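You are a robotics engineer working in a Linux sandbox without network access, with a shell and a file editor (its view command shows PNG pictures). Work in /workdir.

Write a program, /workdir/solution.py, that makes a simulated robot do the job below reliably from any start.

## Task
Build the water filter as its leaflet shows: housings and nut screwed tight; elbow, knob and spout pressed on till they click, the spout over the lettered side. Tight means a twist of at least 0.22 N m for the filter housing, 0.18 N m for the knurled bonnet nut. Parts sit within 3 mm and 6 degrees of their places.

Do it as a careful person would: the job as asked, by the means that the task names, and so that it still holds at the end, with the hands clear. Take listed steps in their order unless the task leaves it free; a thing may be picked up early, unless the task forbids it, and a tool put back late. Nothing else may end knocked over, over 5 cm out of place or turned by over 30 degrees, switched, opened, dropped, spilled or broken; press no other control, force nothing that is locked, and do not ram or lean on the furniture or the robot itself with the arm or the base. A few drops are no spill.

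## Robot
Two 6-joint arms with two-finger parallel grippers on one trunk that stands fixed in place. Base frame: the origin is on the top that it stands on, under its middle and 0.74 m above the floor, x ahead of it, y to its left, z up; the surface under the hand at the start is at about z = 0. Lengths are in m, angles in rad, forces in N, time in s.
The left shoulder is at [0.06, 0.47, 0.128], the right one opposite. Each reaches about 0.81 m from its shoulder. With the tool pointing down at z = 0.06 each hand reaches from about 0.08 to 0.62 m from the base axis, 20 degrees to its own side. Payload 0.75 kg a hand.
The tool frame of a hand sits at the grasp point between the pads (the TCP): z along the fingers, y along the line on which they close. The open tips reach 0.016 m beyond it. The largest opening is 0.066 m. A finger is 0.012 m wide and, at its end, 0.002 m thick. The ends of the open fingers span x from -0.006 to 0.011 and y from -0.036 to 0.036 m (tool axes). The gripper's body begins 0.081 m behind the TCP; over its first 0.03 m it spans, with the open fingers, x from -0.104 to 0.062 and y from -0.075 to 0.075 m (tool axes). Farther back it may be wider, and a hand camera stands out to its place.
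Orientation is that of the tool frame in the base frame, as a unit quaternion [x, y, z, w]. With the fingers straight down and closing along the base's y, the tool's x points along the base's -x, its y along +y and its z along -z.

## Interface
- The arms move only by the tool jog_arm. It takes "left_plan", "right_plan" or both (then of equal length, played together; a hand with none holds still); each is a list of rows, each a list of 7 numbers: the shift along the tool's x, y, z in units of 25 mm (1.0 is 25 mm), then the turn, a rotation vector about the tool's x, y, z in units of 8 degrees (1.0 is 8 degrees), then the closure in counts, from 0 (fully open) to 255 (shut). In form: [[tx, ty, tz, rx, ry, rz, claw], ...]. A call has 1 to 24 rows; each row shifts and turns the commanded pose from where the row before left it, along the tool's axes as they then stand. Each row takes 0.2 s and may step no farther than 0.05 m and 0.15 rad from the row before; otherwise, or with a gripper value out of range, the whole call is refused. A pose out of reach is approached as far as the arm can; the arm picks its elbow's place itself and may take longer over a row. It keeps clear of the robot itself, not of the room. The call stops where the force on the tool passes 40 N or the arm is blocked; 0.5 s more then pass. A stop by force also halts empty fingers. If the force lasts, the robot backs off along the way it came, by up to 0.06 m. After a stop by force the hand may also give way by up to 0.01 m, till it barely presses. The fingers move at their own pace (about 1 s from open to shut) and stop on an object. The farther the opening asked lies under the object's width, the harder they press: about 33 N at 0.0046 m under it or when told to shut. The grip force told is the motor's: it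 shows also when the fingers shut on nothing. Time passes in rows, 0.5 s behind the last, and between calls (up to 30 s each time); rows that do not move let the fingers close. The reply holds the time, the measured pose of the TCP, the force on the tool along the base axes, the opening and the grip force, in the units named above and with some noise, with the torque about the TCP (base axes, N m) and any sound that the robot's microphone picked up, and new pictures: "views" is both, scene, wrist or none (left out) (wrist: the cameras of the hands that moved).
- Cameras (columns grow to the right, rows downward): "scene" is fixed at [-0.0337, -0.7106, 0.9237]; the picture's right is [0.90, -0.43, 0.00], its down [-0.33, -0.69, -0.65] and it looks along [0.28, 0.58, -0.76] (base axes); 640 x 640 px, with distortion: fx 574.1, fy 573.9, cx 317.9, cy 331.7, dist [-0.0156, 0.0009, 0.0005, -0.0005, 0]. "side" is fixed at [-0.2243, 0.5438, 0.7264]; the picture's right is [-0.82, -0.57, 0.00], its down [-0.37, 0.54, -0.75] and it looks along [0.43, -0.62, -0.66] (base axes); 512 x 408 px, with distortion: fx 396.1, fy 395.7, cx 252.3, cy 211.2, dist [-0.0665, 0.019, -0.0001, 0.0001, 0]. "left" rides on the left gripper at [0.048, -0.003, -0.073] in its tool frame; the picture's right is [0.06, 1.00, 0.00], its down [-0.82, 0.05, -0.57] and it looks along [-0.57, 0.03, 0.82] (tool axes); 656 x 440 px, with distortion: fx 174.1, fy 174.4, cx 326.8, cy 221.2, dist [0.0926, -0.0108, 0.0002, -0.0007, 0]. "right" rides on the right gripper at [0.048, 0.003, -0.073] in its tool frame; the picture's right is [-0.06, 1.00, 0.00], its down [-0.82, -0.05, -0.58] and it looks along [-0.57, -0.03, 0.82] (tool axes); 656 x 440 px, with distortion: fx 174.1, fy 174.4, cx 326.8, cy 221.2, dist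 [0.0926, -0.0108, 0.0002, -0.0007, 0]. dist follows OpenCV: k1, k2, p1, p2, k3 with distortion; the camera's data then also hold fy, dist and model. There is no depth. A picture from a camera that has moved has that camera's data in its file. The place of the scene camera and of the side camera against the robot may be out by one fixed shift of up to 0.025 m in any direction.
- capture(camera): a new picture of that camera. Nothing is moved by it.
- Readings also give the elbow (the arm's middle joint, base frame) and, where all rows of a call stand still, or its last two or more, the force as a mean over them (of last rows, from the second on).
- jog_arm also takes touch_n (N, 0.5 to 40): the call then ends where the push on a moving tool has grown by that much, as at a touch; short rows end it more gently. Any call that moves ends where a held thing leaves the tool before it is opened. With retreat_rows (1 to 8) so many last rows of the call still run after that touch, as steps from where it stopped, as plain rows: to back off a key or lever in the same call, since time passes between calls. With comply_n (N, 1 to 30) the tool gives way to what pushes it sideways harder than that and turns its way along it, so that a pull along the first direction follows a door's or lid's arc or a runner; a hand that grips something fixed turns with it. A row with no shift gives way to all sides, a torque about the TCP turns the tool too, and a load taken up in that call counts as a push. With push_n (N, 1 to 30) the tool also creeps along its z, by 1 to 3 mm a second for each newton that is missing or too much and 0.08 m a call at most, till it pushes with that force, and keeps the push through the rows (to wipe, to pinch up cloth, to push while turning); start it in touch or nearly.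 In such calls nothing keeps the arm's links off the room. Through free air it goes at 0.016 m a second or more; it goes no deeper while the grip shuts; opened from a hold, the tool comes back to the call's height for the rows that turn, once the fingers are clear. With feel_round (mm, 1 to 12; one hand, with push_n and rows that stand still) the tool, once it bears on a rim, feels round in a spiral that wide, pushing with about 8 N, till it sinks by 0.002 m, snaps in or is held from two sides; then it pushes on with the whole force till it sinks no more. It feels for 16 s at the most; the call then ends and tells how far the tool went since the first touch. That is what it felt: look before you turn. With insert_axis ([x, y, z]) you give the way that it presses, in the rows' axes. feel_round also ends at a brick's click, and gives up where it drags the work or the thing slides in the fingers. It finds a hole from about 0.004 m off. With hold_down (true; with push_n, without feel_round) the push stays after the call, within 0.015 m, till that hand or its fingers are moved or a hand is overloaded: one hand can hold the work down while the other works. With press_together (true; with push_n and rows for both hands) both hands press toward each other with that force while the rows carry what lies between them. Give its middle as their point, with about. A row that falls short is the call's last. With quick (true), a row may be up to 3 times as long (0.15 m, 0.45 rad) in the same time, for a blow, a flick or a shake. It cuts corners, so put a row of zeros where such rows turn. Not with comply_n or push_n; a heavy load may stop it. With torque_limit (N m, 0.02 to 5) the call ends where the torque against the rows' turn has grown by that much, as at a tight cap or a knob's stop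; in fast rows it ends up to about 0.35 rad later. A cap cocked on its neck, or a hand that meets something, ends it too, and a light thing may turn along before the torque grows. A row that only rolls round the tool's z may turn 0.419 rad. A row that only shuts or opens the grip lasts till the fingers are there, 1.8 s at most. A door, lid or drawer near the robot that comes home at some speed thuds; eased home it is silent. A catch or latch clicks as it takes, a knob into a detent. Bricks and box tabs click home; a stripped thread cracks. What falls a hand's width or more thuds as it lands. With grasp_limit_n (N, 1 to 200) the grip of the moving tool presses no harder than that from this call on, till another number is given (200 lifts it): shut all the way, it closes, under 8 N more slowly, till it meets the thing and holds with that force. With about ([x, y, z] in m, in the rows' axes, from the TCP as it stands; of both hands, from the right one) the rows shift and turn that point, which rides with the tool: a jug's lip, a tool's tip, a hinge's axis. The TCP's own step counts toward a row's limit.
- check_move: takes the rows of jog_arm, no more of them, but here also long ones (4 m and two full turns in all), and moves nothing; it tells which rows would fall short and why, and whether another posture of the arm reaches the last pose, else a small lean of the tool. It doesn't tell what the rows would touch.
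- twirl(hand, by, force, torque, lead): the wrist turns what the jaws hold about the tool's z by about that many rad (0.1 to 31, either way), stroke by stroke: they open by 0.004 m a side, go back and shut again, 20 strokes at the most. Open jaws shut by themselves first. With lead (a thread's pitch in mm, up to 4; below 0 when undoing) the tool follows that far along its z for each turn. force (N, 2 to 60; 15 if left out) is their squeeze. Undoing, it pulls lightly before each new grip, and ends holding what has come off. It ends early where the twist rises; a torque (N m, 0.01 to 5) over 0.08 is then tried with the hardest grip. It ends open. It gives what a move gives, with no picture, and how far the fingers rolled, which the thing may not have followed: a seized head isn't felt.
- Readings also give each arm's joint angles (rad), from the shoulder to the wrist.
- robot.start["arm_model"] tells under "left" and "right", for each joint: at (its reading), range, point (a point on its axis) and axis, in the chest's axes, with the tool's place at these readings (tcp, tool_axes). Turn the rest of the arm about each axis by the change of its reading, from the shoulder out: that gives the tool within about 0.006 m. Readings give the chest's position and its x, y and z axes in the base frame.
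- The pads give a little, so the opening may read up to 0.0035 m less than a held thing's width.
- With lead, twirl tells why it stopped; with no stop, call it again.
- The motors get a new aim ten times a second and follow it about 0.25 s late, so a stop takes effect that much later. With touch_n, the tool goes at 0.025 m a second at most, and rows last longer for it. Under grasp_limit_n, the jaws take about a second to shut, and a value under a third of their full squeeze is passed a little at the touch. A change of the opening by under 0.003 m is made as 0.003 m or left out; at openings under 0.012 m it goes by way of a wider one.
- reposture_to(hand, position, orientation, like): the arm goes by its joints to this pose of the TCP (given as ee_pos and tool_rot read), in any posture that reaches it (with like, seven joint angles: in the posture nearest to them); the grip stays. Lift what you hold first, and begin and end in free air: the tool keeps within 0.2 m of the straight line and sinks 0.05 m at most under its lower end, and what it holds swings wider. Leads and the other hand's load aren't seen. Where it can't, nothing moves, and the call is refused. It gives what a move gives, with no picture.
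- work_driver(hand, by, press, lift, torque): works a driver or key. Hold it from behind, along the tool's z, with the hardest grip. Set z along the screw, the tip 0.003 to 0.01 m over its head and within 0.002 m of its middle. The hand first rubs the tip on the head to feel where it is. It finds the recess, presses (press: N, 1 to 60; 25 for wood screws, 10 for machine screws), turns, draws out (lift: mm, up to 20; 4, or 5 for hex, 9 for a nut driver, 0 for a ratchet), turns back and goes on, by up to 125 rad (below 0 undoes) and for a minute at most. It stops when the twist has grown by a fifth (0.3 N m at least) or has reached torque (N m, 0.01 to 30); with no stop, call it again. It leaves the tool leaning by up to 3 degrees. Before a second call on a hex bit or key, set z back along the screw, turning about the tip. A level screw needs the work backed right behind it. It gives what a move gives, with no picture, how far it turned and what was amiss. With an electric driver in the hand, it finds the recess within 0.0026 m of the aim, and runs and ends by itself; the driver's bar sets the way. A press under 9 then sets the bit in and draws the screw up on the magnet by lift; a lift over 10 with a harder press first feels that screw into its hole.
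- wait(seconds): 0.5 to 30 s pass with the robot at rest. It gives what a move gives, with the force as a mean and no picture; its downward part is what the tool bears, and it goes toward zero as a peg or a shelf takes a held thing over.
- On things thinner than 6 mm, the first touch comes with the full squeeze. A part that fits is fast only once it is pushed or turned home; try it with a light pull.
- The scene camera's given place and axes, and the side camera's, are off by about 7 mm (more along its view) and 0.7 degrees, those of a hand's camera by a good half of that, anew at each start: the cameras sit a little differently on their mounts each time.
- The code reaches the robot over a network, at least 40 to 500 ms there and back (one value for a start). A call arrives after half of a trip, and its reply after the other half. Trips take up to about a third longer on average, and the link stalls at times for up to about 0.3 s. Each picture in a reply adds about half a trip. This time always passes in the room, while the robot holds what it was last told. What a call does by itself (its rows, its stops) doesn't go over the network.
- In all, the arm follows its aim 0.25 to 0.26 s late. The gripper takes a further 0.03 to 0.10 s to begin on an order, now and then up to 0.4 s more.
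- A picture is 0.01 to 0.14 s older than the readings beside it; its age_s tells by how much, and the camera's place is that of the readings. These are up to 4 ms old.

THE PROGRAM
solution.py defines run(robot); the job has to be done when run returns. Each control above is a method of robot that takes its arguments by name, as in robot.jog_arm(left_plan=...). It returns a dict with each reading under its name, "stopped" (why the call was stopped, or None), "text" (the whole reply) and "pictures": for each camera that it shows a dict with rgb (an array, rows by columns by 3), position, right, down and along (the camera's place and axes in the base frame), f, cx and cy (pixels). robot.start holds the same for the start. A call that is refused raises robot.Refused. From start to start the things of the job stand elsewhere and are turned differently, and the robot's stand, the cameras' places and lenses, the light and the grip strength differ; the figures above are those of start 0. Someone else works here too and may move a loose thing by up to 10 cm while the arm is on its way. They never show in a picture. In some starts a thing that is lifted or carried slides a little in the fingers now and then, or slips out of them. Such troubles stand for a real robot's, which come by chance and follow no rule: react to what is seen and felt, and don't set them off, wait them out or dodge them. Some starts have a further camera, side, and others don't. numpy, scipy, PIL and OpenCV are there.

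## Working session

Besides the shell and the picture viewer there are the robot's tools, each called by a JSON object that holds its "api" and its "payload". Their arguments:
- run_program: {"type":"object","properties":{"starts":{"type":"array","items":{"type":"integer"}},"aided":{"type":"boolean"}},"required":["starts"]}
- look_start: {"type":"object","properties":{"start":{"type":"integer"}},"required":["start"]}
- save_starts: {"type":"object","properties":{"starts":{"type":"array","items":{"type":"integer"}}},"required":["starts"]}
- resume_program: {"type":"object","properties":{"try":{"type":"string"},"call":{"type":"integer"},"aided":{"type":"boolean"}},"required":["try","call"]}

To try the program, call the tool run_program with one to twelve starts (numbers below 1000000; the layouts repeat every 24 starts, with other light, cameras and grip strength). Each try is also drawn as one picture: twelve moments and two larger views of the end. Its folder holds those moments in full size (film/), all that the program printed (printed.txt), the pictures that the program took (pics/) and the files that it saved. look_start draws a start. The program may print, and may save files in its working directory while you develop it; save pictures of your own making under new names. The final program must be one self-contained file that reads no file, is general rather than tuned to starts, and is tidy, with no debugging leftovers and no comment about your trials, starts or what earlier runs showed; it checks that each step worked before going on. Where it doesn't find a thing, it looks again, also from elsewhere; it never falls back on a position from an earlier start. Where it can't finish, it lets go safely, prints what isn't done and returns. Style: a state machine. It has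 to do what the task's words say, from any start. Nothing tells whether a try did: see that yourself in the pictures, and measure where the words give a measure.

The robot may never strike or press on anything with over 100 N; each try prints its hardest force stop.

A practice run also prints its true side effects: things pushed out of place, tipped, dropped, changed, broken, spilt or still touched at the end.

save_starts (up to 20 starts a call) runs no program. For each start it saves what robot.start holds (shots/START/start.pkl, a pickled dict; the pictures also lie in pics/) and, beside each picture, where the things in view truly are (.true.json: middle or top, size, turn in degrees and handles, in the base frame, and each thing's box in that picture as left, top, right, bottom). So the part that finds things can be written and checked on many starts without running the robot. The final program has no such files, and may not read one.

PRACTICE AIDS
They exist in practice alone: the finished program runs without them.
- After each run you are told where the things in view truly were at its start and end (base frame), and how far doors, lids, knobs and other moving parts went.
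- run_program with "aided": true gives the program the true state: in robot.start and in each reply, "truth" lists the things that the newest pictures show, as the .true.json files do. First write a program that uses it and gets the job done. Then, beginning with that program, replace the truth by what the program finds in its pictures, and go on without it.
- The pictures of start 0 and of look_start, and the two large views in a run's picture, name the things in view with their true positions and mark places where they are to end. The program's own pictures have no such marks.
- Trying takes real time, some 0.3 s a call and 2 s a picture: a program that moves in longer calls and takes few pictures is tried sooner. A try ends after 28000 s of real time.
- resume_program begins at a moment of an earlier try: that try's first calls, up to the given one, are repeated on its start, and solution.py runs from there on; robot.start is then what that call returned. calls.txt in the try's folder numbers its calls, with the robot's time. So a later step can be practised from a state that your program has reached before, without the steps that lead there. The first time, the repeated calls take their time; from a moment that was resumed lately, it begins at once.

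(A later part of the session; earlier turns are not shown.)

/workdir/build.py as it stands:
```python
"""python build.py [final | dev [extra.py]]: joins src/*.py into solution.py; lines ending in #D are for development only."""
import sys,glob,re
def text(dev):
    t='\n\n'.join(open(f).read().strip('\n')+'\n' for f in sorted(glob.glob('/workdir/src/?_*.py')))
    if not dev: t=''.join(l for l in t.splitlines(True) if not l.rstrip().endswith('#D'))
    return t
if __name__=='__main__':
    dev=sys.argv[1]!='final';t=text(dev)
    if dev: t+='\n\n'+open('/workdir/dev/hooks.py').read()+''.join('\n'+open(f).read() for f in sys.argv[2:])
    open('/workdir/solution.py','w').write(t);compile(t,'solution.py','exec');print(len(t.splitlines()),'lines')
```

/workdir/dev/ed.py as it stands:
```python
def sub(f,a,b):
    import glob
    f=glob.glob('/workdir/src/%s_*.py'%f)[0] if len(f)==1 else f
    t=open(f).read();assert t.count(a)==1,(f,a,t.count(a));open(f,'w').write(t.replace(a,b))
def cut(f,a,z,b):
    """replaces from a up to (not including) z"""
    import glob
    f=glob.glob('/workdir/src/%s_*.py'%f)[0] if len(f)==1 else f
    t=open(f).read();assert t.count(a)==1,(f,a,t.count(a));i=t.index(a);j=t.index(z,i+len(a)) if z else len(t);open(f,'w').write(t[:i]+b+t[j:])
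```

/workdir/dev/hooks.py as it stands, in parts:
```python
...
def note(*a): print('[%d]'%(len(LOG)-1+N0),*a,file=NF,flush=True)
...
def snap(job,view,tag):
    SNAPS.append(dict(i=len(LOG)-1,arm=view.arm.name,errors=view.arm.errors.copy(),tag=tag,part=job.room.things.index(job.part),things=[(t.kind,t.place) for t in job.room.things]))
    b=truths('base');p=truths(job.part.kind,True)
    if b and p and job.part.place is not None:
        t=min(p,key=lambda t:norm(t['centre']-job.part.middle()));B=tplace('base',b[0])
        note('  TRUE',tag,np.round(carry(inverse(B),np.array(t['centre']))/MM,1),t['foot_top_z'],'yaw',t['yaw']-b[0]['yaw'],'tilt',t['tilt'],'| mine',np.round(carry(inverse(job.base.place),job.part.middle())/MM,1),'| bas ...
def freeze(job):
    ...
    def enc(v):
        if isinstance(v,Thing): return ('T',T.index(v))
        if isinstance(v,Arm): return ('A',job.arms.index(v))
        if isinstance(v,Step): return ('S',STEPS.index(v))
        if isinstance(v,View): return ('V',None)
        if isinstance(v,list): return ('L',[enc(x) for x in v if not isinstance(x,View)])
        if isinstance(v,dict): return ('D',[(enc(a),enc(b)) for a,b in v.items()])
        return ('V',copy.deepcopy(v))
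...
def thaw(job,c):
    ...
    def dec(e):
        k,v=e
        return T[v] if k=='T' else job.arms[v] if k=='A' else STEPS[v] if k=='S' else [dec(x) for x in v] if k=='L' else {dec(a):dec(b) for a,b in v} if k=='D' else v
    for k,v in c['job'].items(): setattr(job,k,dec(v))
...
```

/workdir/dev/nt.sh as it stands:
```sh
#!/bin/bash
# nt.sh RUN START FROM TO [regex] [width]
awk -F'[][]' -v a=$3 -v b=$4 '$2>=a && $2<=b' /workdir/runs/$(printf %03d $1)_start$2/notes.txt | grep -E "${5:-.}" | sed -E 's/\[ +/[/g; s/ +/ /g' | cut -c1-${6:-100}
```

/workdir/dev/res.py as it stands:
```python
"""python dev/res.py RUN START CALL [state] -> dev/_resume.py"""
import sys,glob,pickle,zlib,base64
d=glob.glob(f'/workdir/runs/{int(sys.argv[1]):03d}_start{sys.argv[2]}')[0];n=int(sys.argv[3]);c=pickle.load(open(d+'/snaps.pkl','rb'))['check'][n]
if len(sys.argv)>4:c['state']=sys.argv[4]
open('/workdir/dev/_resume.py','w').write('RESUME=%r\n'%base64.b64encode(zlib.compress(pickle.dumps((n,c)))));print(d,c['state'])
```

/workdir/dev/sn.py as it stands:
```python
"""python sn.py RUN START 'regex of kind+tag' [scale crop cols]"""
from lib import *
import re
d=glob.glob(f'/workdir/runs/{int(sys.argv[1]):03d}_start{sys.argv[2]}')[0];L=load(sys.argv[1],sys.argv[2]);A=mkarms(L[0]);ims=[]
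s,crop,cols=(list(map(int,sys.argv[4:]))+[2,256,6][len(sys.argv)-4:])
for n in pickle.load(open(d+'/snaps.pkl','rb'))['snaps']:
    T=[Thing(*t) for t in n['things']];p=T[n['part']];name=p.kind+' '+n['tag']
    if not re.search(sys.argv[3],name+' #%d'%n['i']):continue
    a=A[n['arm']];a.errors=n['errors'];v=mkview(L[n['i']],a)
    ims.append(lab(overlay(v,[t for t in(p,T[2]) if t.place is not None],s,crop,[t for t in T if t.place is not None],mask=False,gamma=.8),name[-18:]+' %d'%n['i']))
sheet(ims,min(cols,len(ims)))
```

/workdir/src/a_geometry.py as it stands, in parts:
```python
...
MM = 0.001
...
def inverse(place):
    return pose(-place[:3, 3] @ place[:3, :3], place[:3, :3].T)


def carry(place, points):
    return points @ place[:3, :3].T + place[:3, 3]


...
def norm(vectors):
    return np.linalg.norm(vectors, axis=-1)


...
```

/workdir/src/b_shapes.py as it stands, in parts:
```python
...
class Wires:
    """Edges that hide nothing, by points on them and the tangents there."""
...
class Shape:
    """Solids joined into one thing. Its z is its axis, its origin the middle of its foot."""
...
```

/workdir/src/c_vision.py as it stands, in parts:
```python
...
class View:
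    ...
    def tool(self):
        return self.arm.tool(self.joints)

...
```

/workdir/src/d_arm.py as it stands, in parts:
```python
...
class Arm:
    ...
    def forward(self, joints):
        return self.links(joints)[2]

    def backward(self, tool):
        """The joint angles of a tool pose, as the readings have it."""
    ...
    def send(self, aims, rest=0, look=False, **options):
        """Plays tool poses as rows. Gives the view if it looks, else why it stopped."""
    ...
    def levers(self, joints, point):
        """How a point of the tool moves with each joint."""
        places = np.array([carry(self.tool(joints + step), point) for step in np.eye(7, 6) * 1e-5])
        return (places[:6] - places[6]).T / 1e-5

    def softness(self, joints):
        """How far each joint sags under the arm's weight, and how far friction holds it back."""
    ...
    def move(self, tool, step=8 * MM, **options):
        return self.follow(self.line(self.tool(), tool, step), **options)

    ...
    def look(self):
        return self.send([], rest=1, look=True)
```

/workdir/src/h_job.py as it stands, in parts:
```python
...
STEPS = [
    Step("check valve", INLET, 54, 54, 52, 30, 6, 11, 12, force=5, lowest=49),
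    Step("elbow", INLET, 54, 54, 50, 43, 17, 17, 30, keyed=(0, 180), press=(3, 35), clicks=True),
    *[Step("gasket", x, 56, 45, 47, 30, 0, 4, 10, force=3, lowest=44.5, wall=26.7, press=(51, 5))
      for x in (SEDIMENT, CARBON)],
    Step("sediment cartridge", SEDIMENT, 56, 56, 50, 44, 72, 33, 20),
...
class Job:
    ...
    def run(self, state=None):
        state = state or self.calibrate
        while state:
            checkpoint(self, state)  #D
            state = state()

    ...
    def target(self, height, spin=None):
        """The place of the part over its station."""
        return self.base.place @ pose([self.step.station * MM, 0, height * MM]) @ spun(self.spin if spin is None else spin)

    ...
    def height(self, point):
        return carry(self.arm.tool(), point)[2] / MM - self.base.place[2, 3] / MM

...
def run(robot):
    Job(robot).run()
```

```bash
cd /workdir && cat src/h_job.py
```

```text
# --------------------------------------------------------------- the leaflet


@dataclass
class Step:
    """How one part goes in. Heights are those of its foot over the table, in MM."""

    kind: str
    station: float       # its place along the base
    clear: float         # from here down it has to go straight
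    entry: float         # here it meets the mouth of its seat
    caught: float        # from here down it is surely in
    seat: float
    tips: float          # the fingertips' height over its foot
    width: float         # between the fingers
    squeeze: float       # N
    force: float = 12    # N, with which it is set in
    lowest: float = 0    # where it is let go because the fingers cannot follow
    keyed: tuple = ()    # the hand's turns on a part that has to point one way
    wall: float = 0      # a ring is taken by its wall, this far from its middle
    press: tuple = ()    # the fingers' gap and their height over its foot when they press it home
    clicks: bool = False
    torque: float = 0    # N m

    def grip(self, spin, lean):
        """The tool's pose in the part's axes."""
        axes = pointing(0, lean)
        pads = [0, self.wall * MM, (self.tips + 3 * np.cos(lean) + 6 * abs(np.sin(lean))) * MM]
        return spun(spin) @ pose(pads - axes @ PINCH, axes)


STEPS = [
    Step("check valve", INLET, 54, 54, 52, 30, 6, 11, 12, force=5, lowest=49),
    Step("elbow", INLET, 54, 54, 50, 43, 17, 17, 30, keyed=(0, 180), press=(3, 35), clicks=True),
    *[Step("gasket", x, 56, 45, 47, 30, 0, 4, 10, force=3, lowest=44.5, wall=26.7, press=(51, 5))
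      for x in (SEDIMENT, CARBON)],
    Step("sediment cartridge", SEDIMENT, 56, 56, 50, 44, 72, 33, 20),
    Step("carbon cartridge", CARBON, 56, 56, 50, 44, 72, 33, 20),
    *[Step("stopper", x, 129, 129, 126.5, 120, 13.5, 13, 25, press=(3, 22)) for x in (SEDIMENT, CARBON)],
    *[Step("housing", x, 142, 44, 42.7, 35, 118, 36.5, 30, force=8, torque=0.22) for x in (CARBON, SEDIMENT)],
    Step("valve core", TAP, 52, 52, 48, 30, 26, 6, 25),
    Step("bonnet nut", TAP, 76, 66, 51, 42, 2.5, 32.5, 25, force=6, torque=0.18),
    Step("knob", TAP, 76, 76, 73.5, 64, 12, 29.5, 30, press=(12, 23), clicks=True),
    Step("collar", OUTLET, 46, 46, 42, 30, 4, 34, 15, force=8),
    Step("spout", OUTLET, 46, 46, 42, 32, 39, 8, 33, force=32, keyed=(-90, -86, -94, -82, -98), clicks=True),
]
LEANS = np.array([0, -10, 10, -20, 20, -30]) * DEG
LOOKOUTS = (    # x, y toward the arm's own side, the hand's turn and its lean
    (0.19, 0.06, 0, 0), (0.30, 0.17, 0, -18), (0.27, 0.22, 0, 12), (0.14, 0.25, 0, 10), (0.24, 0.34, 90, 10),
    (0.18, 0.15, 90, -25), (0.20, 0.22, 170, 0), (0.28, 0.04, 180, -25), (0.19, 0.05, 135, 15))

# ----------------------------------------------------------------- the job


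class Job:
    """The state machine: each state is a method that gives the next one."""

    def __init__(self, robot):
        self.arms = [Arm(robot, "left"), Arm(robot, "right")]
        self.base, self.rack = Thing("base"), Thing("rack")
        self.loose = [Thing(step.kind) for step in STEPS]
        self.room = Room(self.arms, [Thing("robot", pose()), Thing("leaflet", pose()), self.base, self.rack] + self.loose)
        self.todo = list(STEPS)
        self.fitted = {}    # the parts that are in, with their places in the base's axes
        self.views = []
        self.step = self.part = self.arm = None
        self.grip = None    # the tool's pose in the part's axes, as planned
        self.held = None    # the part's pose in the tool's axes, as measured
        self.spin = 0.0     # how the part is turned in its place

    def run(self, state=None):
        state = state or self.calibrate
        while state:
            checkpoint(self, state)  #D
            state = state()

    # ---- helpers

    def travel(self, arm, tool, **options):
        if self.held is None or arm is not self.arm:
            return self.room.travel(arm, arm.nearest(tool), **options)
        return self.room.travel(arm, arm.nearest(tool), [self.part], carry(self.held, self.part.shape.hull[::2]), **options)

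    def park(self, arm):
        spot = pose([0.27, 0.42 * arm.side, 0.22], pointing(-90 * DEG * arm.side))
        if norm((arm.tool() - spot)[:3, 3]) > 0.04:
            self.travel(arm, spot)

    def use(self, arm):
        self.arm = arm
        self.park(self.arms[arm is self.arms[0]])

    def target(self, height, spin=None):
        """The place of the part over its station."""
        return self.base.place @ pose([self.step.station * MM, 0, height * MM]) @ spun(self.spin if spin is None else spin)

    def effort(self, arm, tool, rise, gap):
        """How awkward it is for the arm to come straight down to the tool pose."""
        way = [raised(tool, height) for height in (0, rise / 2, rise)]
        if not all(arm.reaches(each) for each in way):
            return np.inf
        joints = [arm.joints_for(each) for each in way]
        free = self.room.clearance(arm, joints, gap, [self.part], alone=True) / MM
        return (np.mean(np.maximum(20 - free, 0)) / 4 + max(7 - free.min(), 0) * 3
                + 4 * ramp(arm.overreach(way[0]), -0.06, 0) + 0.1 * abs(joints[0][5]) + 0.5 * abs(joints[0][3]))

    def creep(self, point, goal, tolerance):
        """Lowers a point of the tool onto the goal by small steps, each of which mends the aim."""
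        for _ in range(12):
            error = goal - carry(self.arm.tool(), point)
            note("  creep", np.round(error / MM, 1), np.round(self.arm.trim / MM))  #D
            low = error[2] > -0.8 * MM
            if low and norm(error[:2]) < tolerance:
                break
            self.arm.nudge(point, 0.8 * error[:2], 0 if low else min(-0.9 * error[2], 5 * MM))

    def place_base(self, place):
        self.base.place = place
        for part, seat in self.fitted.items():
            part.place = place @ seat

    def track_base(self, view):
        others = self.room.around(self.base)
        _, start = slide([view], self.base.shape, [self.base.place @ spun(a * DEG) for a in (-2, 0, 2)],
                         grid(8 * MM, 2 * MM), others, 2.0)[0]
        place, _ = fit([view], self.base.shape, self.base.place, (4, 4, 1, 0.15, 0.15, 2), others, start=start,
                       reaches=(6, 4, 3, 2, 2))
        note("base moved", np.round(to_twist(inverse(self.base.place) @ place) / MM, 1), likeness([view], self.base.shape, place, others=others))  #D
        self.place_base(place)

    def height(self, point):
        return carry(self.arm.tool(), point)[2] / MM - self.base.place[2, 3] / MM

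    def sink(self, point, bottom, force, line=None):
        """Lowers a point of the tool till it is that low, something snaps or the push has grown to the force.

        It is steered along the upright line through the given point, if there is one.
        """
        arm, push, stalled = self.arm, 0.1, False
        arm.heard = ""
        for _ in range(30):
            before = self.height(point)
            note("  sink", np.round(carry(inverse(self.target(0, 0)) @ arm.tool(), point) / MM, 1), push, arm.force, arm.torque)  #D
            push += 4 * stalled
            if before < bottom + 0.3 or "snap" in arm.heard or stalled and (push > 1.5 * force or arm.force[2] > force):
                break
            stride = 0.4 if stalled else min(before - bottom + 0.3, 2.5)
            aside = np.zeros(2) if line is None else 0.7 * (line - carry(arm.tool(), point))[:2]
            arm.nudge(point, aside, stride * MM, push=push)
            stalled = before - self.height(point) < 0.6
        return self.height(point)

    # ---- states

    def calibrate(self):
        for arm in self.arms:
            self.use(arm)
            for x, y, yaw, lean in LOOKOUTS:
                self.travel(arm, pose([x, y * arm.side - 0.02, 0.2], pointing(-yaw * DEG * arm.side, lean * DEG)))
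                self.views.append(arm.look())
        base = truth_place(self, "base")  #D
        self.place_base(calibrate(self.arms, self.views, base))
        note("errors", *[np.round(arm.errors / MM, 1) for arm in self.arms], to_twist(self.base.place))  #D
        return self.survey

    def survey(self):
        truth_survey(self)  #D
        self.room.floor = 0.0
        return self.choose

    def choose(self):
        if not self.todo:
            return self.finish
        self.step = self.todo[0]
        self.part = next(part for part in self.loose if part.kind == self.step.kind)
        return self.plan

    def plan(self):
        """Picks the arm and the grip that suit both the part's place and its seat."""
        step, plans = self.step, []
        spins = np.array(step.keyed or range(0, 360, 15)) * DEG
        for arm in self.arms:
            for lean in LEANS:
                grips = [step.grip(spin, lean) for spin in spins]
                take = np.array([self.effort(arm, self.part.place @ grip, 0.035, (step.width + 18) * MM) for grip in grips])
                take += 3 * abs(np.sin(spins)) * bool(step.wall)    # a gasket's rest leaves room at its sides
                if not np.isfinite(take).any():
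                    continue
                bottom = max(step.seat, step.lowest)
                ends = [self.target(bottom, 0) @ grip for grip in grips]
                give = np.array([self.effort(arm, end, (step.clear + 14 - bottom) * MM, (step.width + 6) * MM)
                                 - abs(end[:3, 1] @ self.base.place[:3, 0]) for end in ends])
                first, last = ((take + give).argmin(),) * 2 if step.keyed else (take.argmin(), give.argmin())
                plans.append((take[first] + give[last] + abs(lean) / (12 * DEG), arm, grips[first], spins[last] - spins[first]))
        cost, arm, self.grip, self.spin = min(plans, key=lambda plan: plan[0], default=[np.inf] * 4)
        if cost > 40:
            raise Trouble("no grip suits both its place and its seat")
        note("PLAN", step.kind, arm.name, round(cost, 1), "lean", round(np.arcsin(self.grip[2, 0]) / DEG), "yaws", round(heading(-self.part.place @ self.grip) / DEG), round(heading(-self.target(0) @ self.grip) / DEG))  #D
        self.use(arm)
        return self.approach

    def approach(self):
        arm, part, step = self.arm, self.part, self.step
        arm.set_opening((step.width + 26) * MM)
        rise = max(part.shape.hull[:, 2].max() - step.tips * MM + 0.02, 0.035)
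        views = [self.travel(arm, raised(part.place @ self.grip, rise), rest=1, look=True)]
        others = self.room.around(part)
        _, start = slide(views, part.shape, [part.place], grid(10 * MM, MM), others)[0]
        slack = (5, 5, 0.7, 0.1, 0.1, 0.1) if not step.keyed else (5, 5, 0.7, 2, 2, 5)
        old = part.place  #D
        part.place, _ = fit(views, part.shape, part.place, slack, others, start=start)
        note("part moved", np.round(to_twist(inverse(old) @ part.place) / MM, 1), likeness(views, part.shape, part.place, others=others)); snap(self, views[-1], "hover")  #D
        arm.set_opening((step.width + (9 if step.wall else 16)) * MM)
        arm.move(raised(part.place @ self.grip, rise - 0.01))
        arm.move(raised(part.place @ self.grip, 8 * MM))
        self.creep(Z * FINGERTIP, carry(part.place @ self.grip, Z * FINGERTIP), MM)
        views.append(arm.look())
        old = part.place  #D
        part.place, _ = fit(views[-1:], part.shape, part.place, slack, others)
        note("part moved", np.round(to_twist(inverse(old) @ part.place) / MM, 1), likeness(views[-1:], part.shape, part.place, others=others)); snap(self, views[-1], "at")  #D
        return self.grasp

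    def grasp(self):
        arm, part, step = self.arm, self.part, self.step
        arm.set_opening(0)
        view = arm.send([], rest=2, look=True, grasp_limit_n=step.squeeze)
        if abs(arm.gap / MM - step.width) > 3:
            raise Trouble("the fingers did not close on it")
        self.held = inverse(arm.tool()) @ part.place
        note("pinch", np.round(carry(self.held @ self.grip, PINCH) / MM, 1), "gap", arm.gap)  #D
        self.held[1, 3] -= carry(self.held @ self.grip, PINCH)[1]
        if step.wall:
            turns = [Y * a + Z * b for a in range(-15, 16, 5) for b in range(-12, 13, 3)]
            self.held = self.swung(view, part.shape, turns, 2 * MM, (3, 0.4, 3, 2, 8, 6))[1]
        self.sketch = sketch(view, part.shape, arm.tool() @ self.held)
        part.place = arm.tool() @ self.held  #D
        snap(self, view, "shut")  #D
        arm.move(raised(arm.tool(), 0.03))
        return self.bring

    def swung(self, view, shape, turns, span, slack):
        """Fits the held part anew, trying it shifted in the fingers and turned about them."""
        tool = view.tool()
        place, pinch = tool @ self.held, tool @ pose(PINCH)
        guesses = [pinch @ pose(axes=turn(vector * DEG)) @ inverse(pinch) @ place for vector in turns]
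        starts = slide([view], shape, guesses, grid(span, MM, tool[:3, 0], tool[:3, 2]))
        fits = [fit([view], shape, place, slack, frame=pinch, start=start)[0] for _, start in starts[:3]]
        score, best = slide([view], shape, fits, np.zeros((1, 3)))[0]
        note("hold", np.round(to_twist(inverse(pinch) @ best @ inverse(place) @ pinch) / np.repeat([MM, DEG], 3), 1), np.round([likeness([view], shape, place)[0], score], 2), "gap", view.gap)  #D
        return score, inverse(tool) @ best

    def check_hold(self, view):
        """Sees whether the part has slid in the fingers since they shut."""
        if abs(view.gap / MM - self.step.width) > 3:
            raise Trouble("it is no longer held as it was taken")
        score, held = self.swung(view, self.sketch, [Y * a for a in range(-24, 25, 4)], 10 * MM, (4, 0.4, 4, 1, 6, 1.5))
        if score > 1.25 * likeness([view], self.sketch, view.tool() @ self.held)[0] + 0.08:
            note("SLID")  #D
            self.held = held
        self.part.place = view.tool() @ self.held

    def bring(self):
        """Carries the part over its seat and measures both once more."""
        arm, step = self.arm, self.step
        view = self.travel(arm, self.target(step.clear + 22) @ inverse(self.held), rest=1, look=True)
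        self.check_hold(view)
        self.track_base(view)
        snap(self, view, "over")  #D
        self.offset = np.zeros(3)
        if step.kind == "stopper":    # the cartridge under it has play on its spigot
            host = self.inside()[-1]
            seen = fit([view], host.shape, host.place, (1.5, 1.5, 0.3, 0.3, 0.3, 0.1), self.room.around(host))[0]
            self.offset = carry(seen - host.place, Z * 0.085) * [1, 1, 0]
            note("host", self.offset / MM)  #D
        arm.move(self.target(step.clear + 11) @ inverse(self.held), 4 * MM)
        if step.clear > step.entry:
            arm.move(self.target(step.entry + 11) @ inverse(self.held))
        view = arm.look()
        self.check_hold(view)
        self.track_base(view)
        snap(self, view, "near")  #D
        return self.insert

    def feel(self, foot, line):
        """Slides the part round on what it bears on till it sinks; gives the spot."""
        arm, level = self.arm, self.height(foot)
        for index in range(1, 30):
            spot = line + turn(Z * 3.6 * index ** 0.5)[0] * 0.7 * MM * index ** 0.5
            arm.nudge(foot, (spot - carry(arm.tool(), foot))[:2], 0.4 * MM, push=4)
            note("  feel", np.round(carry(inverse(self.target(0, 0)) @ arm.tool(), foot) / MM, 1), arm.force)  #D
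            if self.height(foot) < max(level - 1.8, self.step.caught):
                return carry(arm.tool(), foot)
        raise Trouble("it does not go in")

    def insert(self):
        step, foot = self.step, self.held[:3, 3]
        line = self.target(step.entry + 1.5)[:3, 3] + self.offset
        self.creep(foot, line, 0.5 * MM)
        while self.sink(foot, step.caught - 0.6, 5, line) > step.caught:
            line = self.feel(foot, line)
        self.sink(foot, step.lowest or step.seat - 4, step.force)
        self.part.place = self.arm.tool() @ self.held
        note("  end", np.round(self.height(foot), 1), self.arm.force, self.arm.torque); snap(self, self.arm.look(), "in")  #D
        return self.release

    def release(self):
        arm, step = self.arm, self.step
        arm.set_opening(arm.gap + 8 * MM)
        arm.follow([arm.joints], push=0.1, rest=1)
        self.fitted[self.part] = inverse(self.base.place) @ self.target(max(self.height(self.held[:3, 3]), step.seat))
        self.held = None
        arm.move(raised(arm.tool(), max(self.part.shape.hull[:, 2].max() - step.tips * MM + 0.015, 0.025)))
        arm.set_opening(OPENING)
        view = arm.look()
        self.track_base(view)
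        snap(self, view, "free")  #D
        return self.press if step.press else self.screw if step.torque else self.inspect

    def press(self):
        """Presses the part home with the fingertips; their height then tells how deep it sits."""
        step, (gap, top) = self.step, self.step.press
        face, choices = carry(self.part.place, Z * top * MM), []
        for lean in LEANS:
            point = np.array([(3.5 - 6 * np.sign(lean)) * MM, 0, FINGERTIP])    # the tips' lowest corner
            for yaw in np.arange(0, 360, 30) * DEG:
                tool = pose(face, pointing(yaw, lean)) @ pose(-point)
                choices += [(self.effort(arm, raised(tool, -0.01), 0.03, gap * MM) + abs(lean) / (5 * DEG)
                             + (arm is not self.arm), arm, tool, point) for arm in self.arms]
        _, arm, tool, point = min(choices, key=lambda choice: choice[0])
        note("PRESS", arm.name, round(_, 1), round(np.arcsin(tool[2, 0]) / DEG))  #D
        self.use(arm)
        arm.set_opening(gap * MM)
        self.track_base(self.travel(arm, raised(tool, 0.018), rest=1, look=True))
        face = carry(self.part.place, Z * top * MM)
        arm.move(pose(face + Z * 8 * MM, tool[:3, :3]) @ pose(-point), 4 * MM)
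        self.creep(point, face + Z * 2 * MM, 0.8 * MM)
        depth = self.sink(point, step.seat + top - 5, 32, face) - top
        note("  pressed", round(depth, 1), arm.force); snap(self, arm.look(), "pressed")  #D
        arm.move(raised(arm.tool(), 0.025))
        return self.inspect

    def sweep(self):
        """The arm, the lean and the run of the hand's turns that give the best stroke on a thread."""
        spins, sweeps = np.arange(720, 0, -7.5) * DEG, []
        for arm in self.arms:
            for lean in np.array([0, 15, -15, 20, -20, 25, -25, 30, -30, 35, -35]) * DEG:
                tools = [self.part.place @ self.step.grip(spin, lean) for spin in spins[:48]]
                free = self.room.clearance(arm, [arm.joints_for(tool) for tool in tools], (self.step.width + 10) * MM,
                                           [self.part, *self.inside()], alone=True)
                good = np.tile((free > 8 * MM) & [arm.reaches(tool) for tool in tools], 2)
                ends = np.flatnonzero(np.diff(np.r_[False, good, False])).reshape(-1, 2)
                for first, last in ends:
                    strain = max(ramp(arm.overreach(tool), -0.1, 0) for tool in (tools * 2)[first:last])
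                    sweeps.append((min(last - first, 14) - abs(lean) / (4 * DEG) - 2 * strain, arm, lean, spins[first:last][:40]))
        return max(sweeps, key=lambda sweep: sweep[0])[1:]

    def inside(self):
        return [part for part, seat in self.fitted.items() if abs(seat[0, 3] / MM - self.step.station) < 5]

    def screw(self):
        step, part = self.step, self.part
        arm, lean, spins = self.sweep()
        note("SWEEP", arm.name, lean / DEG, len(spins))  #D
        self.use(arm)
        grips = [step.grip(spin, lean) for spin in spins]
        pinch = PINCH
        arm.set_opening((step.width + 12) * MM)
        self.track_base(self.travel(arm, raised(part.place @ grips[0], 0.03), rest=1, look=True))
        arm.move(raised(part.place @ grips[0], 6 * MM))
        for stroke in range(12):
            self.creep(pinch, carry(part.place @ grips[0], pinch), 0.6 * MM)
            arm.set_opening(0)
            view = arm.send([], rest=1, look=True, grasp_limit_n=200)
            snap(self, view, "stroke")  #D
            for index in range(1, len(grips), 2):
                level = carry(arm.tool(), pinch)[2] - carry(part.place @ grips[0], pinch)[2]
                arm.follow([arm.nearest(raised(part.place @ grip, level)) for grip in grips[index:index + 2]], push=4)
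                twist = -arm.torque @ arm.tool()[:3, 2]
                note("  turn", index * 7.5, np.round(carry(inverse(self.target(0, 0)) @ arm.tool(), pinch) / MM, 1), "T", round(twist, 2), arm.force, arm.gap, arm.squeeze)  #D
                if twist > step.torque + 0.2:
                    break
            view = arm.look()
            snap(self, view, "turned")  #D
            self.fitted[part] = raised(self.fitted[part], level)
            arm.set_opening((step.width + 10) * MM)
            arm.follow([arm.joints], push=0.1, rest=1)
            self.track_base(arm.look())
            if twist > step.torque + 0.2:
                break
            arm.follow([arm.nearest(raised(part.place @ grip, 3 * MM)) for grip in grips[::-1]])
        arm.move(raised(arm.tool(), 0.04))
        return self.inspect

    def inspect(self):
        arm, step = self.arm, self.step
        arm.set_opening(OPENING)
        self.fitted[self.part] = inverse(self.base.place) @ self.target(step.seat)
        view = arm.look()
        self.track_base(view)
        snap(self, view, "after")  #D
        self.loose.remove(self.part)
        self.todo.pop(0)
        return self.choose

    def finish(self):
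        for arm in self.arms:
            self.park(arm)


def run(robot):
    Job(robot).run()
```

```bash
cd /workdir; ls runs; ls shots/0 shots/0/pics; cat shots/0/pics/*right*.true.json | head -c 1500
```

```text
003_start1
004_start0
005_start0
005_start24
005_start48
005_start72
006_start0
007_start0
008_start0
009_start2
009_start3
010_start2
010_start3
011_start2
012_start2
012_start3
012_start4
013_start2
014_start2
014_start5
015_start5
shots/0:
pics
start.pkl

shots/0/pics:
000_left.json
000_left.png
000_left.true.json
000_right.json
000_right.png
000_right.true.json
000_scene.json
000_scene.png
000_scene.true.json
000_side.json
000_side.png
000_side.true.json
{"time_s": 0.0, "things": [{"name": "filter base", "centre": [0.171, -0.049, 0.028], "size": [0.31, 0.09, 0.056], "yaw": -89.0, "tilt": 0, "foot_top_z": [0.0, 0.056], "box": [251, -12, 538, 50]}, {"name": "green check valve", "centre": [0.259, 0.093, 0.006], "size": [0.012, 0.012, 0.012], "yaw": -91.0, "tilt": 0, "foot_top_z": [0.0, 0.012], "box": [523, 40, 545, 57]}, {"name": "red gasket", "centre": [0.05, 0.231, 0.014], "size": [0.058, 0.058, 0.005], "yaw": -122.0, "tilt": 0, "foot_top_z": [0.012, 0.017]}, {"name": "pleated sediment cartridge", "centre": [0.209, 0.158, 0.043], "size": [0.034, 0.034, 0.085], "yaw": -92.0, "tilt": 0, "foot_top_z": [0.0, 0.085], "box": [612, -19, 642, -10]}, {"name": "cartridge stopper", "centre": [0.23, -0.378, 0.024], "size": [0.026, 0.026, 0.022], "yaw": -88.0, "tilt": 0, "foot_top_z": [0.013, 0.035], "box": [88, 60, 127, 93]}, {"name": "red gasket", "centre": [0.001, 0.153, 0.014], "size": [0.058, 0.058, 0.005], "yaw": -122.0, "tilt": 0, "foot_top_z": [0.012, 0.017]}, {"name": "carbon cartridge", "centre": [0.28, 0.258, 0.043], "size": [0.034, 0.034, 0.085], "yaw":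 -109.0, "tilt": 0, "foot_top_z": [0.0, 0.085], "box": [664, 33, 681, 64]}, {"name": "cartridge stopper", "centre": [0.232, -0.428, 0.024], "size": [0.026, 0.026, 0.022], "yaw": -88.0, "tilt": 0, "foot_top_z": [0.013, 0.035], "box": [39, 65, 82, 98]}, {"name": "brass valve core", "centre": [0.079, -0.281, 0.023], "size": [0.016, 0.016, 0.046], "yaw": -123.0, "tilt": 0, "foot_top_
```

View /workdir/start0/pics/000_scene.png

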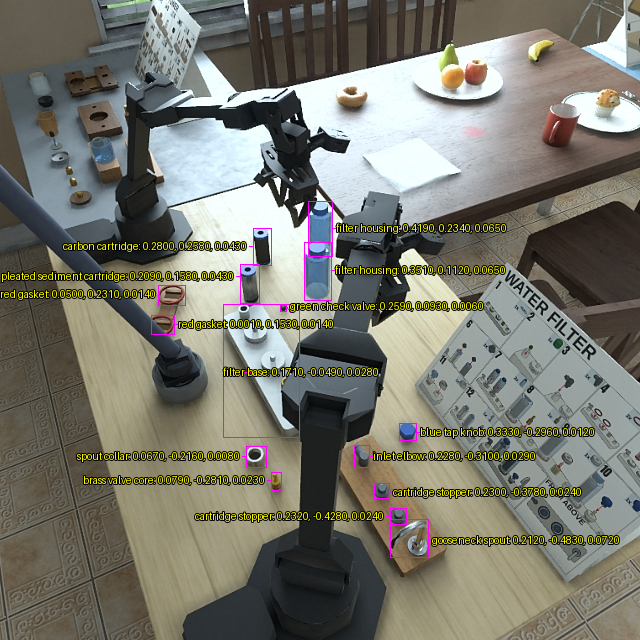

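```bash
cd /workdir && cat dev/ut.py; dev/nt.sh 15 5 646 720 . 150 | head -120
```

```text
import pickle,cv2,numpy as np,glob
np.set_printoptions(suppress=True,precision=3,linewidth=170)
def load(n,s='*'):
    d=sorted(glob.glob(f'/workdir/runs/{int(n):03d}_start{s}'))[0]
    L=pickle.load(open(d+'/log.pkl','rb'))
    for e in L:
        for p in e['pictures'].values():
            if 'png' in p: p['rgb']=cv2.imdecode(p.pop('png'),1)
    return L
def sheet(ims,cols,path='/workdir/view/a.png',rgb=True,s=1):
    h=max(i.shape[0] for i in ims);w=max(i.shape[1] for i in ims);rows=-(-len(ims)//cols)
    o=np.zeros((h*rows,w*cols,3),np.uint8)
    for k,i in enumerate(ims):
        if i.ndim==2:i=np.dstack([i]*3)
        o[k//cols*h:k//cols*h+i.shape[0],k%cols*w:k%cols*w+i.shape[1]]=i
    if s!=1:o=cv2.resize(o,None,fx=s,fy=s,interpolation=cv2.INTER_CUBIC if s>1 else cv2.INTER_AREA)
    cv2.imwrite(path,o[:,:,::-1] if rgb else o)
def lab(im,t):
    im=np.ascontiguousarray(im).copy();cv2.putText(im,str(t),(3,16),0,.5,(0,0,0),3);cv2.putText(im,str(t),(3,16),0,.5,(255,255,0),1);return im
[646] == plan valve core t 869.9 real 1069
[646] PLAN valve core right 1.6 lean -10 yaws 92 87
[646] travel 23 margin 15 ends [34. 58.]
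[647] == approach valve core t 878.1 real 1076
[647] travel 13 margin 12 ends [58. 39.]
[648] part moved [0.2 -0.4 -0. -0.2 0.4 0. ] [0.27]
[648] TRUE hover [146.1 -144.5 23. ] [0.0, 0.046] yaw -40.0 tilt 0 | mine [144.7 -146.2 22.3] | base [0.167, -0.036] -78.0
[650] creep [-0.3 -0. -7.8] [-1. 6. -7. 8. 3. -4.]
[651] creep [-0.7 0.5 -3. ] [-0. 7. -7. 9. 3. -3.]
[652] creep [-0.7 -0. -0.5] [0. 7. -7. 10. 2. -3.]
[653] part moved [0. 0.2 0.1 -0.1 0.3 -0. ] [0.271]
[653] TRUE at [146.1 -144.5 23. ] [0.0, 0.046] yaw -40.0 tilt 0 | mine [144.8 -146.1 22.4] | base [0.167, -0.036] -78.0
[653] == grasp valve core t 886.6 real 1083
[654] pinch [2.3 -0.5 12.7] gap 0.0059
[654] TRUE shut [146.1 -144.5 23. ] [0.0, 0.046] yaw -40.0 tilt 0 | mine [144.8 -146.6 22.4] | base [0.167, -0.036] -78.0
[655] == bring valve core t 890.0 real 1086
[655] travel 9 margin 2 ends [27. 19.]
[656] hold [0.3 -0. -0.9 0.1 -0.7 -0. ] [0.52 0.54] gap 0.0059
[656] base moved [-0.7 -0.4 -1.1 -1.5 1.3 2.4] [0.672]
[656] TRUE over [74.9 1.5 98. ] [0.075, 0.121] yaw -44.0 tilt 0 | mine [75.5 0.8 98.1] | base [0.167, -0.036] -78.0
[658] hold [8.9 0. 8. -0.6 -3.9 0.2] [0.46 0.56] gap 0.0059
[658] base moved [-0.5 -0.1 -0.4 -0.8 -0.2 -0.1] [0.682]
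[658] TRUE near [73. 1.9 87. ] [0.064, 0.11] yaw -44.0 tilt 0 | mine [73.8 0.4 88. ] | base [0.167, -0.036] -78.0
[658] == insert valve core t 895.3 real 1093
[658] creep [-0.4 -0.4 -11.5] [3. 6. -5. 7. 0. 5.]
[659] creep [-0.7 -1.1 -6.5] [3. 5. -4. 7. 1. 4.]
[660] creep [-0.5 -0.6 -1.4] [3. 5. -5. 7. 3. 4.]
[661] creep [-0.3 -0.9 -0.3] [2. 5. -4. 8. 3. 4.]
[662] creep [0.9 1. 0.2] [2. 5. -5. 7. 2. 4.]
[663] creep [0.6 0.7 0.1] [2. 5. -5. 7. 1. 3.]
[664] creep [0.6 0.7 0.1] [2. 5. -5. 6. -0. 3.]
[665] creep [0.6 0.7 0.1] [2. 5. -5. 6. -2. 3.]
[666] creep [-1. -2.4 -0.4] [2. 5. -4. 6. 2. 4.]
[667] creep [0.7 0.1 -0.2] [2. 5. -4. 5. 1. 5.]
[668] creep [0.5 -0.2 -0.2] [2. 5. -4. 4. 1. 5.]
[669] creep [0.5 -0.2 -0.2] [2. 5. -4. 4. 1. 5.]
[670] sink [-0.3 -0.4 53.7] 0.1 [1.1 5.3 0.1] [-0.21 0.21 -0.05]
[671] sink [-1.1 1.1 52.6] 0.1 [0.9 2.1 8.9] [-0.35 0.12 0.05]
[672] sink [-1.5 1.3 52.6] 0.1 [1.4 2.5 9.8] [-0.43 0.03 0.03]
[673] feel [-1.8 1.1 52.5] [1. 1.4 7.7]
[674] feel [-1.6 1.1 52.5] [1.7 5.5 12. ]
[675] feel [-1.6 1.1 52.5] [0.1 2.6 9.5]
[676] feel [1.3 0.5 52. ] [-0.9 -1.6 8.1]
[677] feel [1.2 0.3 51.9] [2.3 4.7 11.9]
[678] feel [1.2 0.2 51.9] [2.9 5.6 13.2]
[679] feel [1.1 0.2 51.9] [1. -1.3 9.5]
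[680] feel [-0. 0.2 51.8] [1.2 1.9 11.7]
[681] feel [-1.1 0.4 52. ] [0.8 -1. 10.8]
[682] feel [-1.2 0.5 52. ] [0.4 -1. 10.3]
[683] feel [-1.2 0.6 52. ] [-2. -2.4 10.6]
[684] feel [-1.1 0.7 52. ] [-1.6 -0.6 10.5]
[685] feel [-0.6 0.5 51.8] [-0.2 3. 6.7]
[686] feel [-0. 0.5 51.5] [0.5 1.5 8.6]
[687] feel [2.9 -0.2 51. ] [-0.4 -0.9 7.7]
[688] feel [3.1 -0.4 51. ] [0.5 -0.9 10.6]
[689] feel [3. -0.4 51. ] [1.5 0. 9. ]
[690] feel [2.4 -0.6 50.9] [1.9 2.9 13.9]
[691] feel [2. -0.5 50.9] [0.1 -3.9 9.8]
[692] feel [1.1 -0.2 50.8] [0.8 -0.4 11.4]
[693] feel [-0.8 0.2 50.9] [1.4 2.2 11.4]
[694] feel [-2. 0.3 50.7] [1.1 0.4 11.3]
[694] sink [-2. 0.3 50.7] 0.1 [1.1 0.4 11.3] [-0.36 -0.04 0.04]
[695] sink [-3.4 0.8 50.7] 0.1 [0.9 1.5 9.6] [-0.32 0.17 -0.03]
[696] feel [-3.3 0.7 50.6] [0.1 -0.6 8.6]
[697] feel [-3.1 0.8 50.5] [0.9 2.6 14.1]
[698] feel [-3.1 0.8 50.6] [0.5 1.5 10. ]
[699] feel [-3. 0.8 50.5] [1.7 6.7 11.8]
[700] feel [-2.8 0.6 50.4] [1.4 4.4 8.9]
[701] feel [-2.2 0.4 50.3] [1.6 1.4 8.6]
[702] feel [-1.9 0.2 50.5] [0.8 -0.1 7.7]
[703] feel [-2.6 0.2 50.5] [1.1 2.5 11.7]
[704] feel [-2.7 0.2 50.5] [1. 1. 11.2]
[705] feel [-2.8 0.3 50.5] [-0.7 -1.9 11. ]
[706] feel [-3.8 1.2 50.2] [0.7 3.5 12.4]
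[707] feel [-3.3 1.2 50. ] [-0.6 2.2 10.6]
[708] feel [-2.9 1. 49.6] [0.5 3.5 8.5]
[709] feel [-2.7 1.2 49.5] [2.6 8.7 12. ]
[710] feel [-1.2 0.9 49.7] [-0.2 3.2 8.3]
[711] feel [0. 0.3 49.5] [1.8 1.3 7.1]
[712] feel [0.1 0.2 49.5] [0.8 0.7 8.5]
[713] feel [0.2 0.4 49.3] [2.9 2.4 13.2]
[714] feel [0.1 0.1 49.3] [1. -2.7 12.2]
[715] feel [-2. 0.4 49.1] [2. 2.1 12. ]
[716] feel [-3.1 0.6 49. ] [1.7 0.5 12.1]
[717] feel [-3.4 0.5 49. ] [-0.1 -0.7 10.6]
[718] feel [-3.7 0.6 49. ] [-0.7 -1. 11.1]
[719] feel [-4.4 1. 48.9] [0.3 1.4 15.8]
[719] sink [-4.4 1. 48.9] 0.1 [0.3 1.4 15.8] [-0.49 0.1 0. ]
[720] sink [-4.8 1. 48.9] 0.1 [1.3 1.3 13.7] [-0.42 0.23 -0.05]
```

```bash
cd /workdir/dev && export OMP_NUM_THREADS=1 OPENBLAS_NUM_THREADS=1 && python - <<'E'
from ed import *
sub('/workdir/dev/hooks.py',"        if isinstance(v,View): return ('V',None)\n","        if isinstance(v,View): return ('V',None)\n        if isinstance(v,Shape): return ('W',v.solids[0].skin[:2])\n")
sub('/workdir/dev/hooks.py',"return T[v] if k=='T'","return Shape(Wires(*v)) if k=='W' else T[v] if k=='T'")
E
grep -l feel_round *.py; python sn.py 14 5 'valve core' 4 400 4; grep -n "feel_round" -r ../runs/*/calls.txt | head -3 | cut -c1-300
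```

```text
(no output)
```

View /workdir/view/a.png

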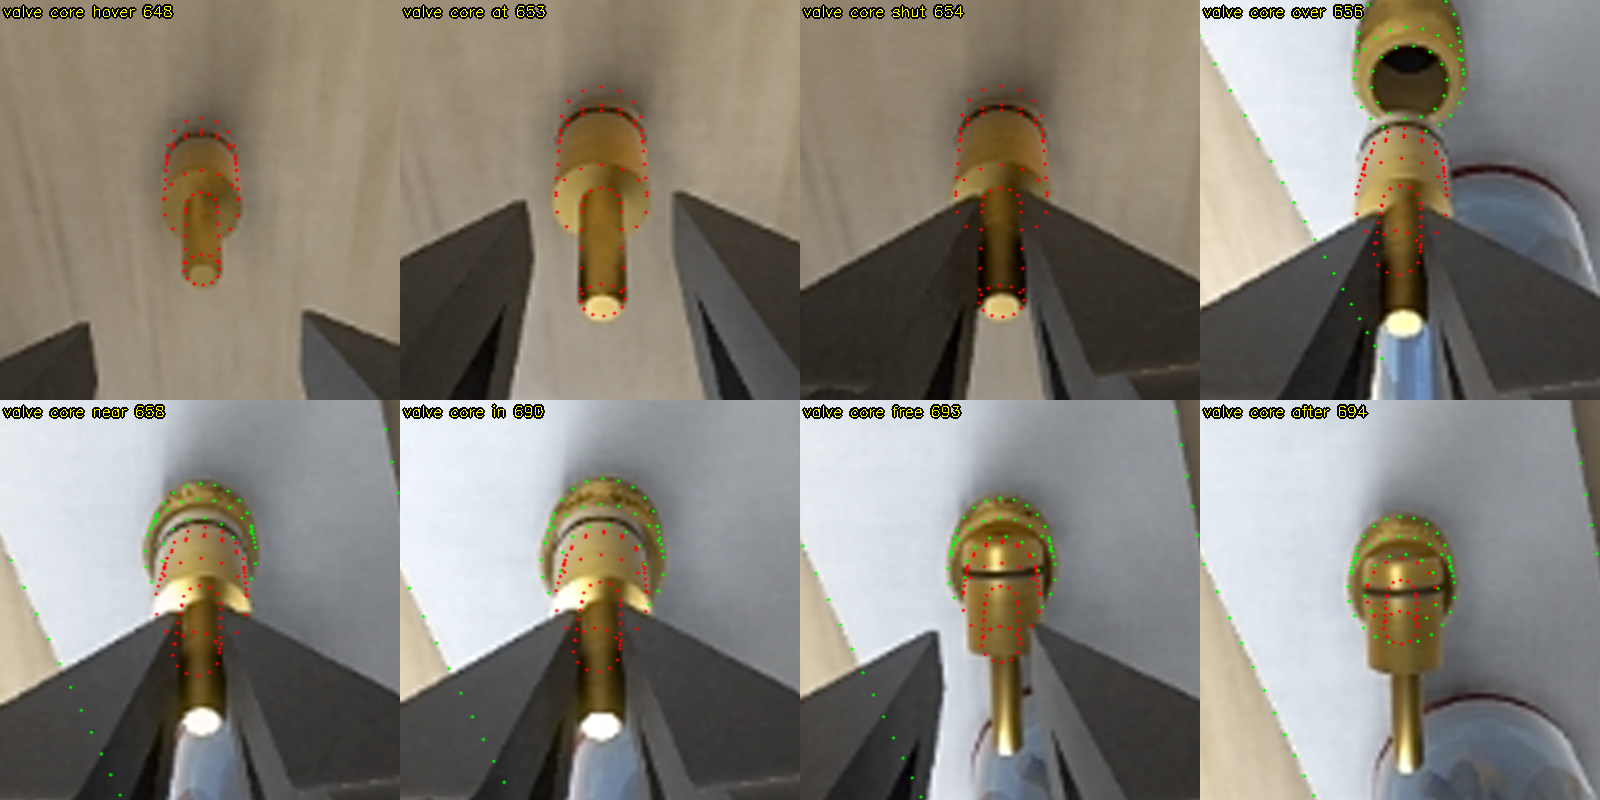

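```bash
cd /workdir && cat > dev/_x.py <<'E'
def halt(job,name): return name=='insert'
def main(job,state):
    STEPS[10].squeeze=200
    job.check_hold=lambda v:None
    try: job.run(state)
    except Halt: pass
    arm=job.arm;foot=job.held[:3,3];B=inverse(job.target(0,0))
    def where(): return np.round(carry(B@arm.tool(),foot)/MM,2)
    def landing(z):
        lev=arm.levers(arm.joints,foot);at=carry(arm.tool(),foot)
        return at+lev[:,1]*(z-at[2])/lev[2,1]
    W=np.array([0,0,0,1,1,0.])
    def steer(err,back):
        a=arm.backward(arm.aim)+W*(np.linalg.pinv(arm.levers(arm.joints,foot)[:2]*W)@err)
        arm.send([arm.forward(a-W*back),arm.forward(a-W*back),arm.forward(a)])
    def vert(d):
        a=arm.backward(arm.aim);j=arm.joints.copy();j[1]+=d/arm.levers(j,foot)[2,1]
        sag,fr=arm.softness(j);a[1]=j[1]-sag[1]-np.sign(d)*fr[1]+arm.trim[1]
        arm.send([arm.forward(a)])
    goal=job.target(52)[:3,3]
    arm.move(job.target(57)@inverse(job.held),4*MM);note('start',where())
    for back in (.012,.02,.03):
        for k in range(5):
            g=goal+(np.array([1,1,0])*MM if k>=3 else 0)
            steer((g-landing(g[2]))[:2],back);note('back',back,np.round((g-landing(g[2]))/MM,2),where(),np.round((arm.backward(arm.aim)-arm.joints)/MM,1))
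    spots=[(0,0)]+[(r*np.cos(a),r*np.sin(a)) for r in(.9,1.7) for a in np.arange(6)*np.pi/3+r]
    for u in spots:
        g=carry(job.target(52,0),np.r_[u,0]*MM)
        for k in range(3):
            e=(g-landing(g[2]))[:2]
            if norm(e)<.3*MM:break
            steer(e,.02)
        l=np.round(carry(B,landing(g[2]))/MM,2);h=job.height(foot)
        vert((49.5-h)*MM);w=where();f=arm.force
        vert((56-job.height(foot))*MM)
        note('peck',np.round(u,1),k,l[:2],round(h,1),'->',w,f,'up',where())
    job.part.place=arm.tool()@job.held;snap(job,arm.look(),'pecked')
E
python dev/res.py 14 5 646 plan && python build.py dev dev/_resume.py dev/_x.py
```

```text
/workdir/runs/014_start5 plan
1429 lines
```

{"api": "resume_program", "payload": {"try": "014_start5", "call": 646, "aided": true}}

```text
start 5: the program crashed; ended at 981 s after 90 calls; force stops 0; side effects: filter core is still touched; picture: runs/016_start5/film.png
truly, at the start (base frame, m): filter base middle [0.168, -0.033, 0.028], turned -78.0 degrees; green check valve middle [0.169, 0.171, 0.006], turned -89.0 degrees; red gasket middle [0.077, 0.332, 0.014], turned -75.0 degrees; pleated sediment cartridge middle [0.241, 0.218, 0.043], turned -81.0 degrees; cartridge stopper middle [0.262, -0.351, 0.024], turned -87.0 degrees; red gasket middle [0.101, 0.243, 0.014], turned -75.0 degrees; carbon cartridge middle [0.25, 0.3, 0.043], turned -71.0 degrees; cartridge stopper middle [0.265, -0.401, 0.024], turned -87.0 degrees; brass valve core middle [0.056, -0.209, 0.023], turned -118.0 degrees; spout collar middle [0.116, -0.257, 0.008], turned -88.0 degrees; inlet elbow middle [0.258, -0.283, 0.029], turned -87.0 degrees; filter housing middle [0.334, 0.068,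 0.065], turned -94.0 degrees; filter housing middle [0.354, 0.154, 0.065], turned -121.0 degrees; knurled bonnet nut middle [0.37, -0.275, 0.007], turned -93.0 degrees; blue tap knob middle [0.346, -0.402, 0.012], turned -105.0 degrees; gooseneck spout middle [0.246, -0.457, 0.072], turned -87.0 degrees
truly, at the end (base frame, m): filter base middle [0.167, -0.036, 0.028], turned -78.0 degrees; red gasket middle [0.15, 0.039, 0.032], turned -126.0 degrees; pleated sediment cartridge middle [0.151, 0.038, 0.087], turned -17.0 degrees; cartridge stopper middle [0.151, 0.038, 0.132], turned -76.0 degrees; red gasket middle [0.17, -0.044, 0.032], turned 6.0 degrees; carbon cartridge middle [0.169, -0.045, 0.087], turned -153.0 degrees; cartridge stopper middle [0.169, -0.045, 0.131], turned 13.0 degrees; brass valve core middle [0.183, -0.107, 0.077], turned -123.0 degrees; spout collar middle [0.116, -0.257, 0.008], turned -88.0 degrees; inlet elbow middle [0.137, 0.102, 0.061], turned -79.0 degrees; filter housing middle [0.169, -0.045, 0.1], turned -83.0 degrees; filter housing middle [0.151, 0.038, 0.1], turned -69.0 degrees; knurled bonnet nut middle [0.37, -0.275, 0.007], turned -93.0 degrees; blue tap knob middle [0.346, -0.402, 0.012], turned -105.0 degrees; gooseneck spout middle [0.245, -0.457, 0.072], turned -87.0 degrees; fittings rack middle [0.261, -0.366, 0.011], turned -87.0 degrees
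Traceback (most recent call last):
  File "solution.py", line 1389, in run
    finally: pickle.dump(LOG,open('log.pkl','wb'));pickle.dump(dict(snaps=SNAPS,check=CHECK),open('snaps.pkl','wb'))
                                                   ~~~~~~~~~~~^^^^^^^^^^^^^^^^^^^^^^^^^^^^^^^^^^^^^^^^^^^^^^^^^^^^^^
AttributeError: Can't get local object 'main.<locals>.<lambda>'
```

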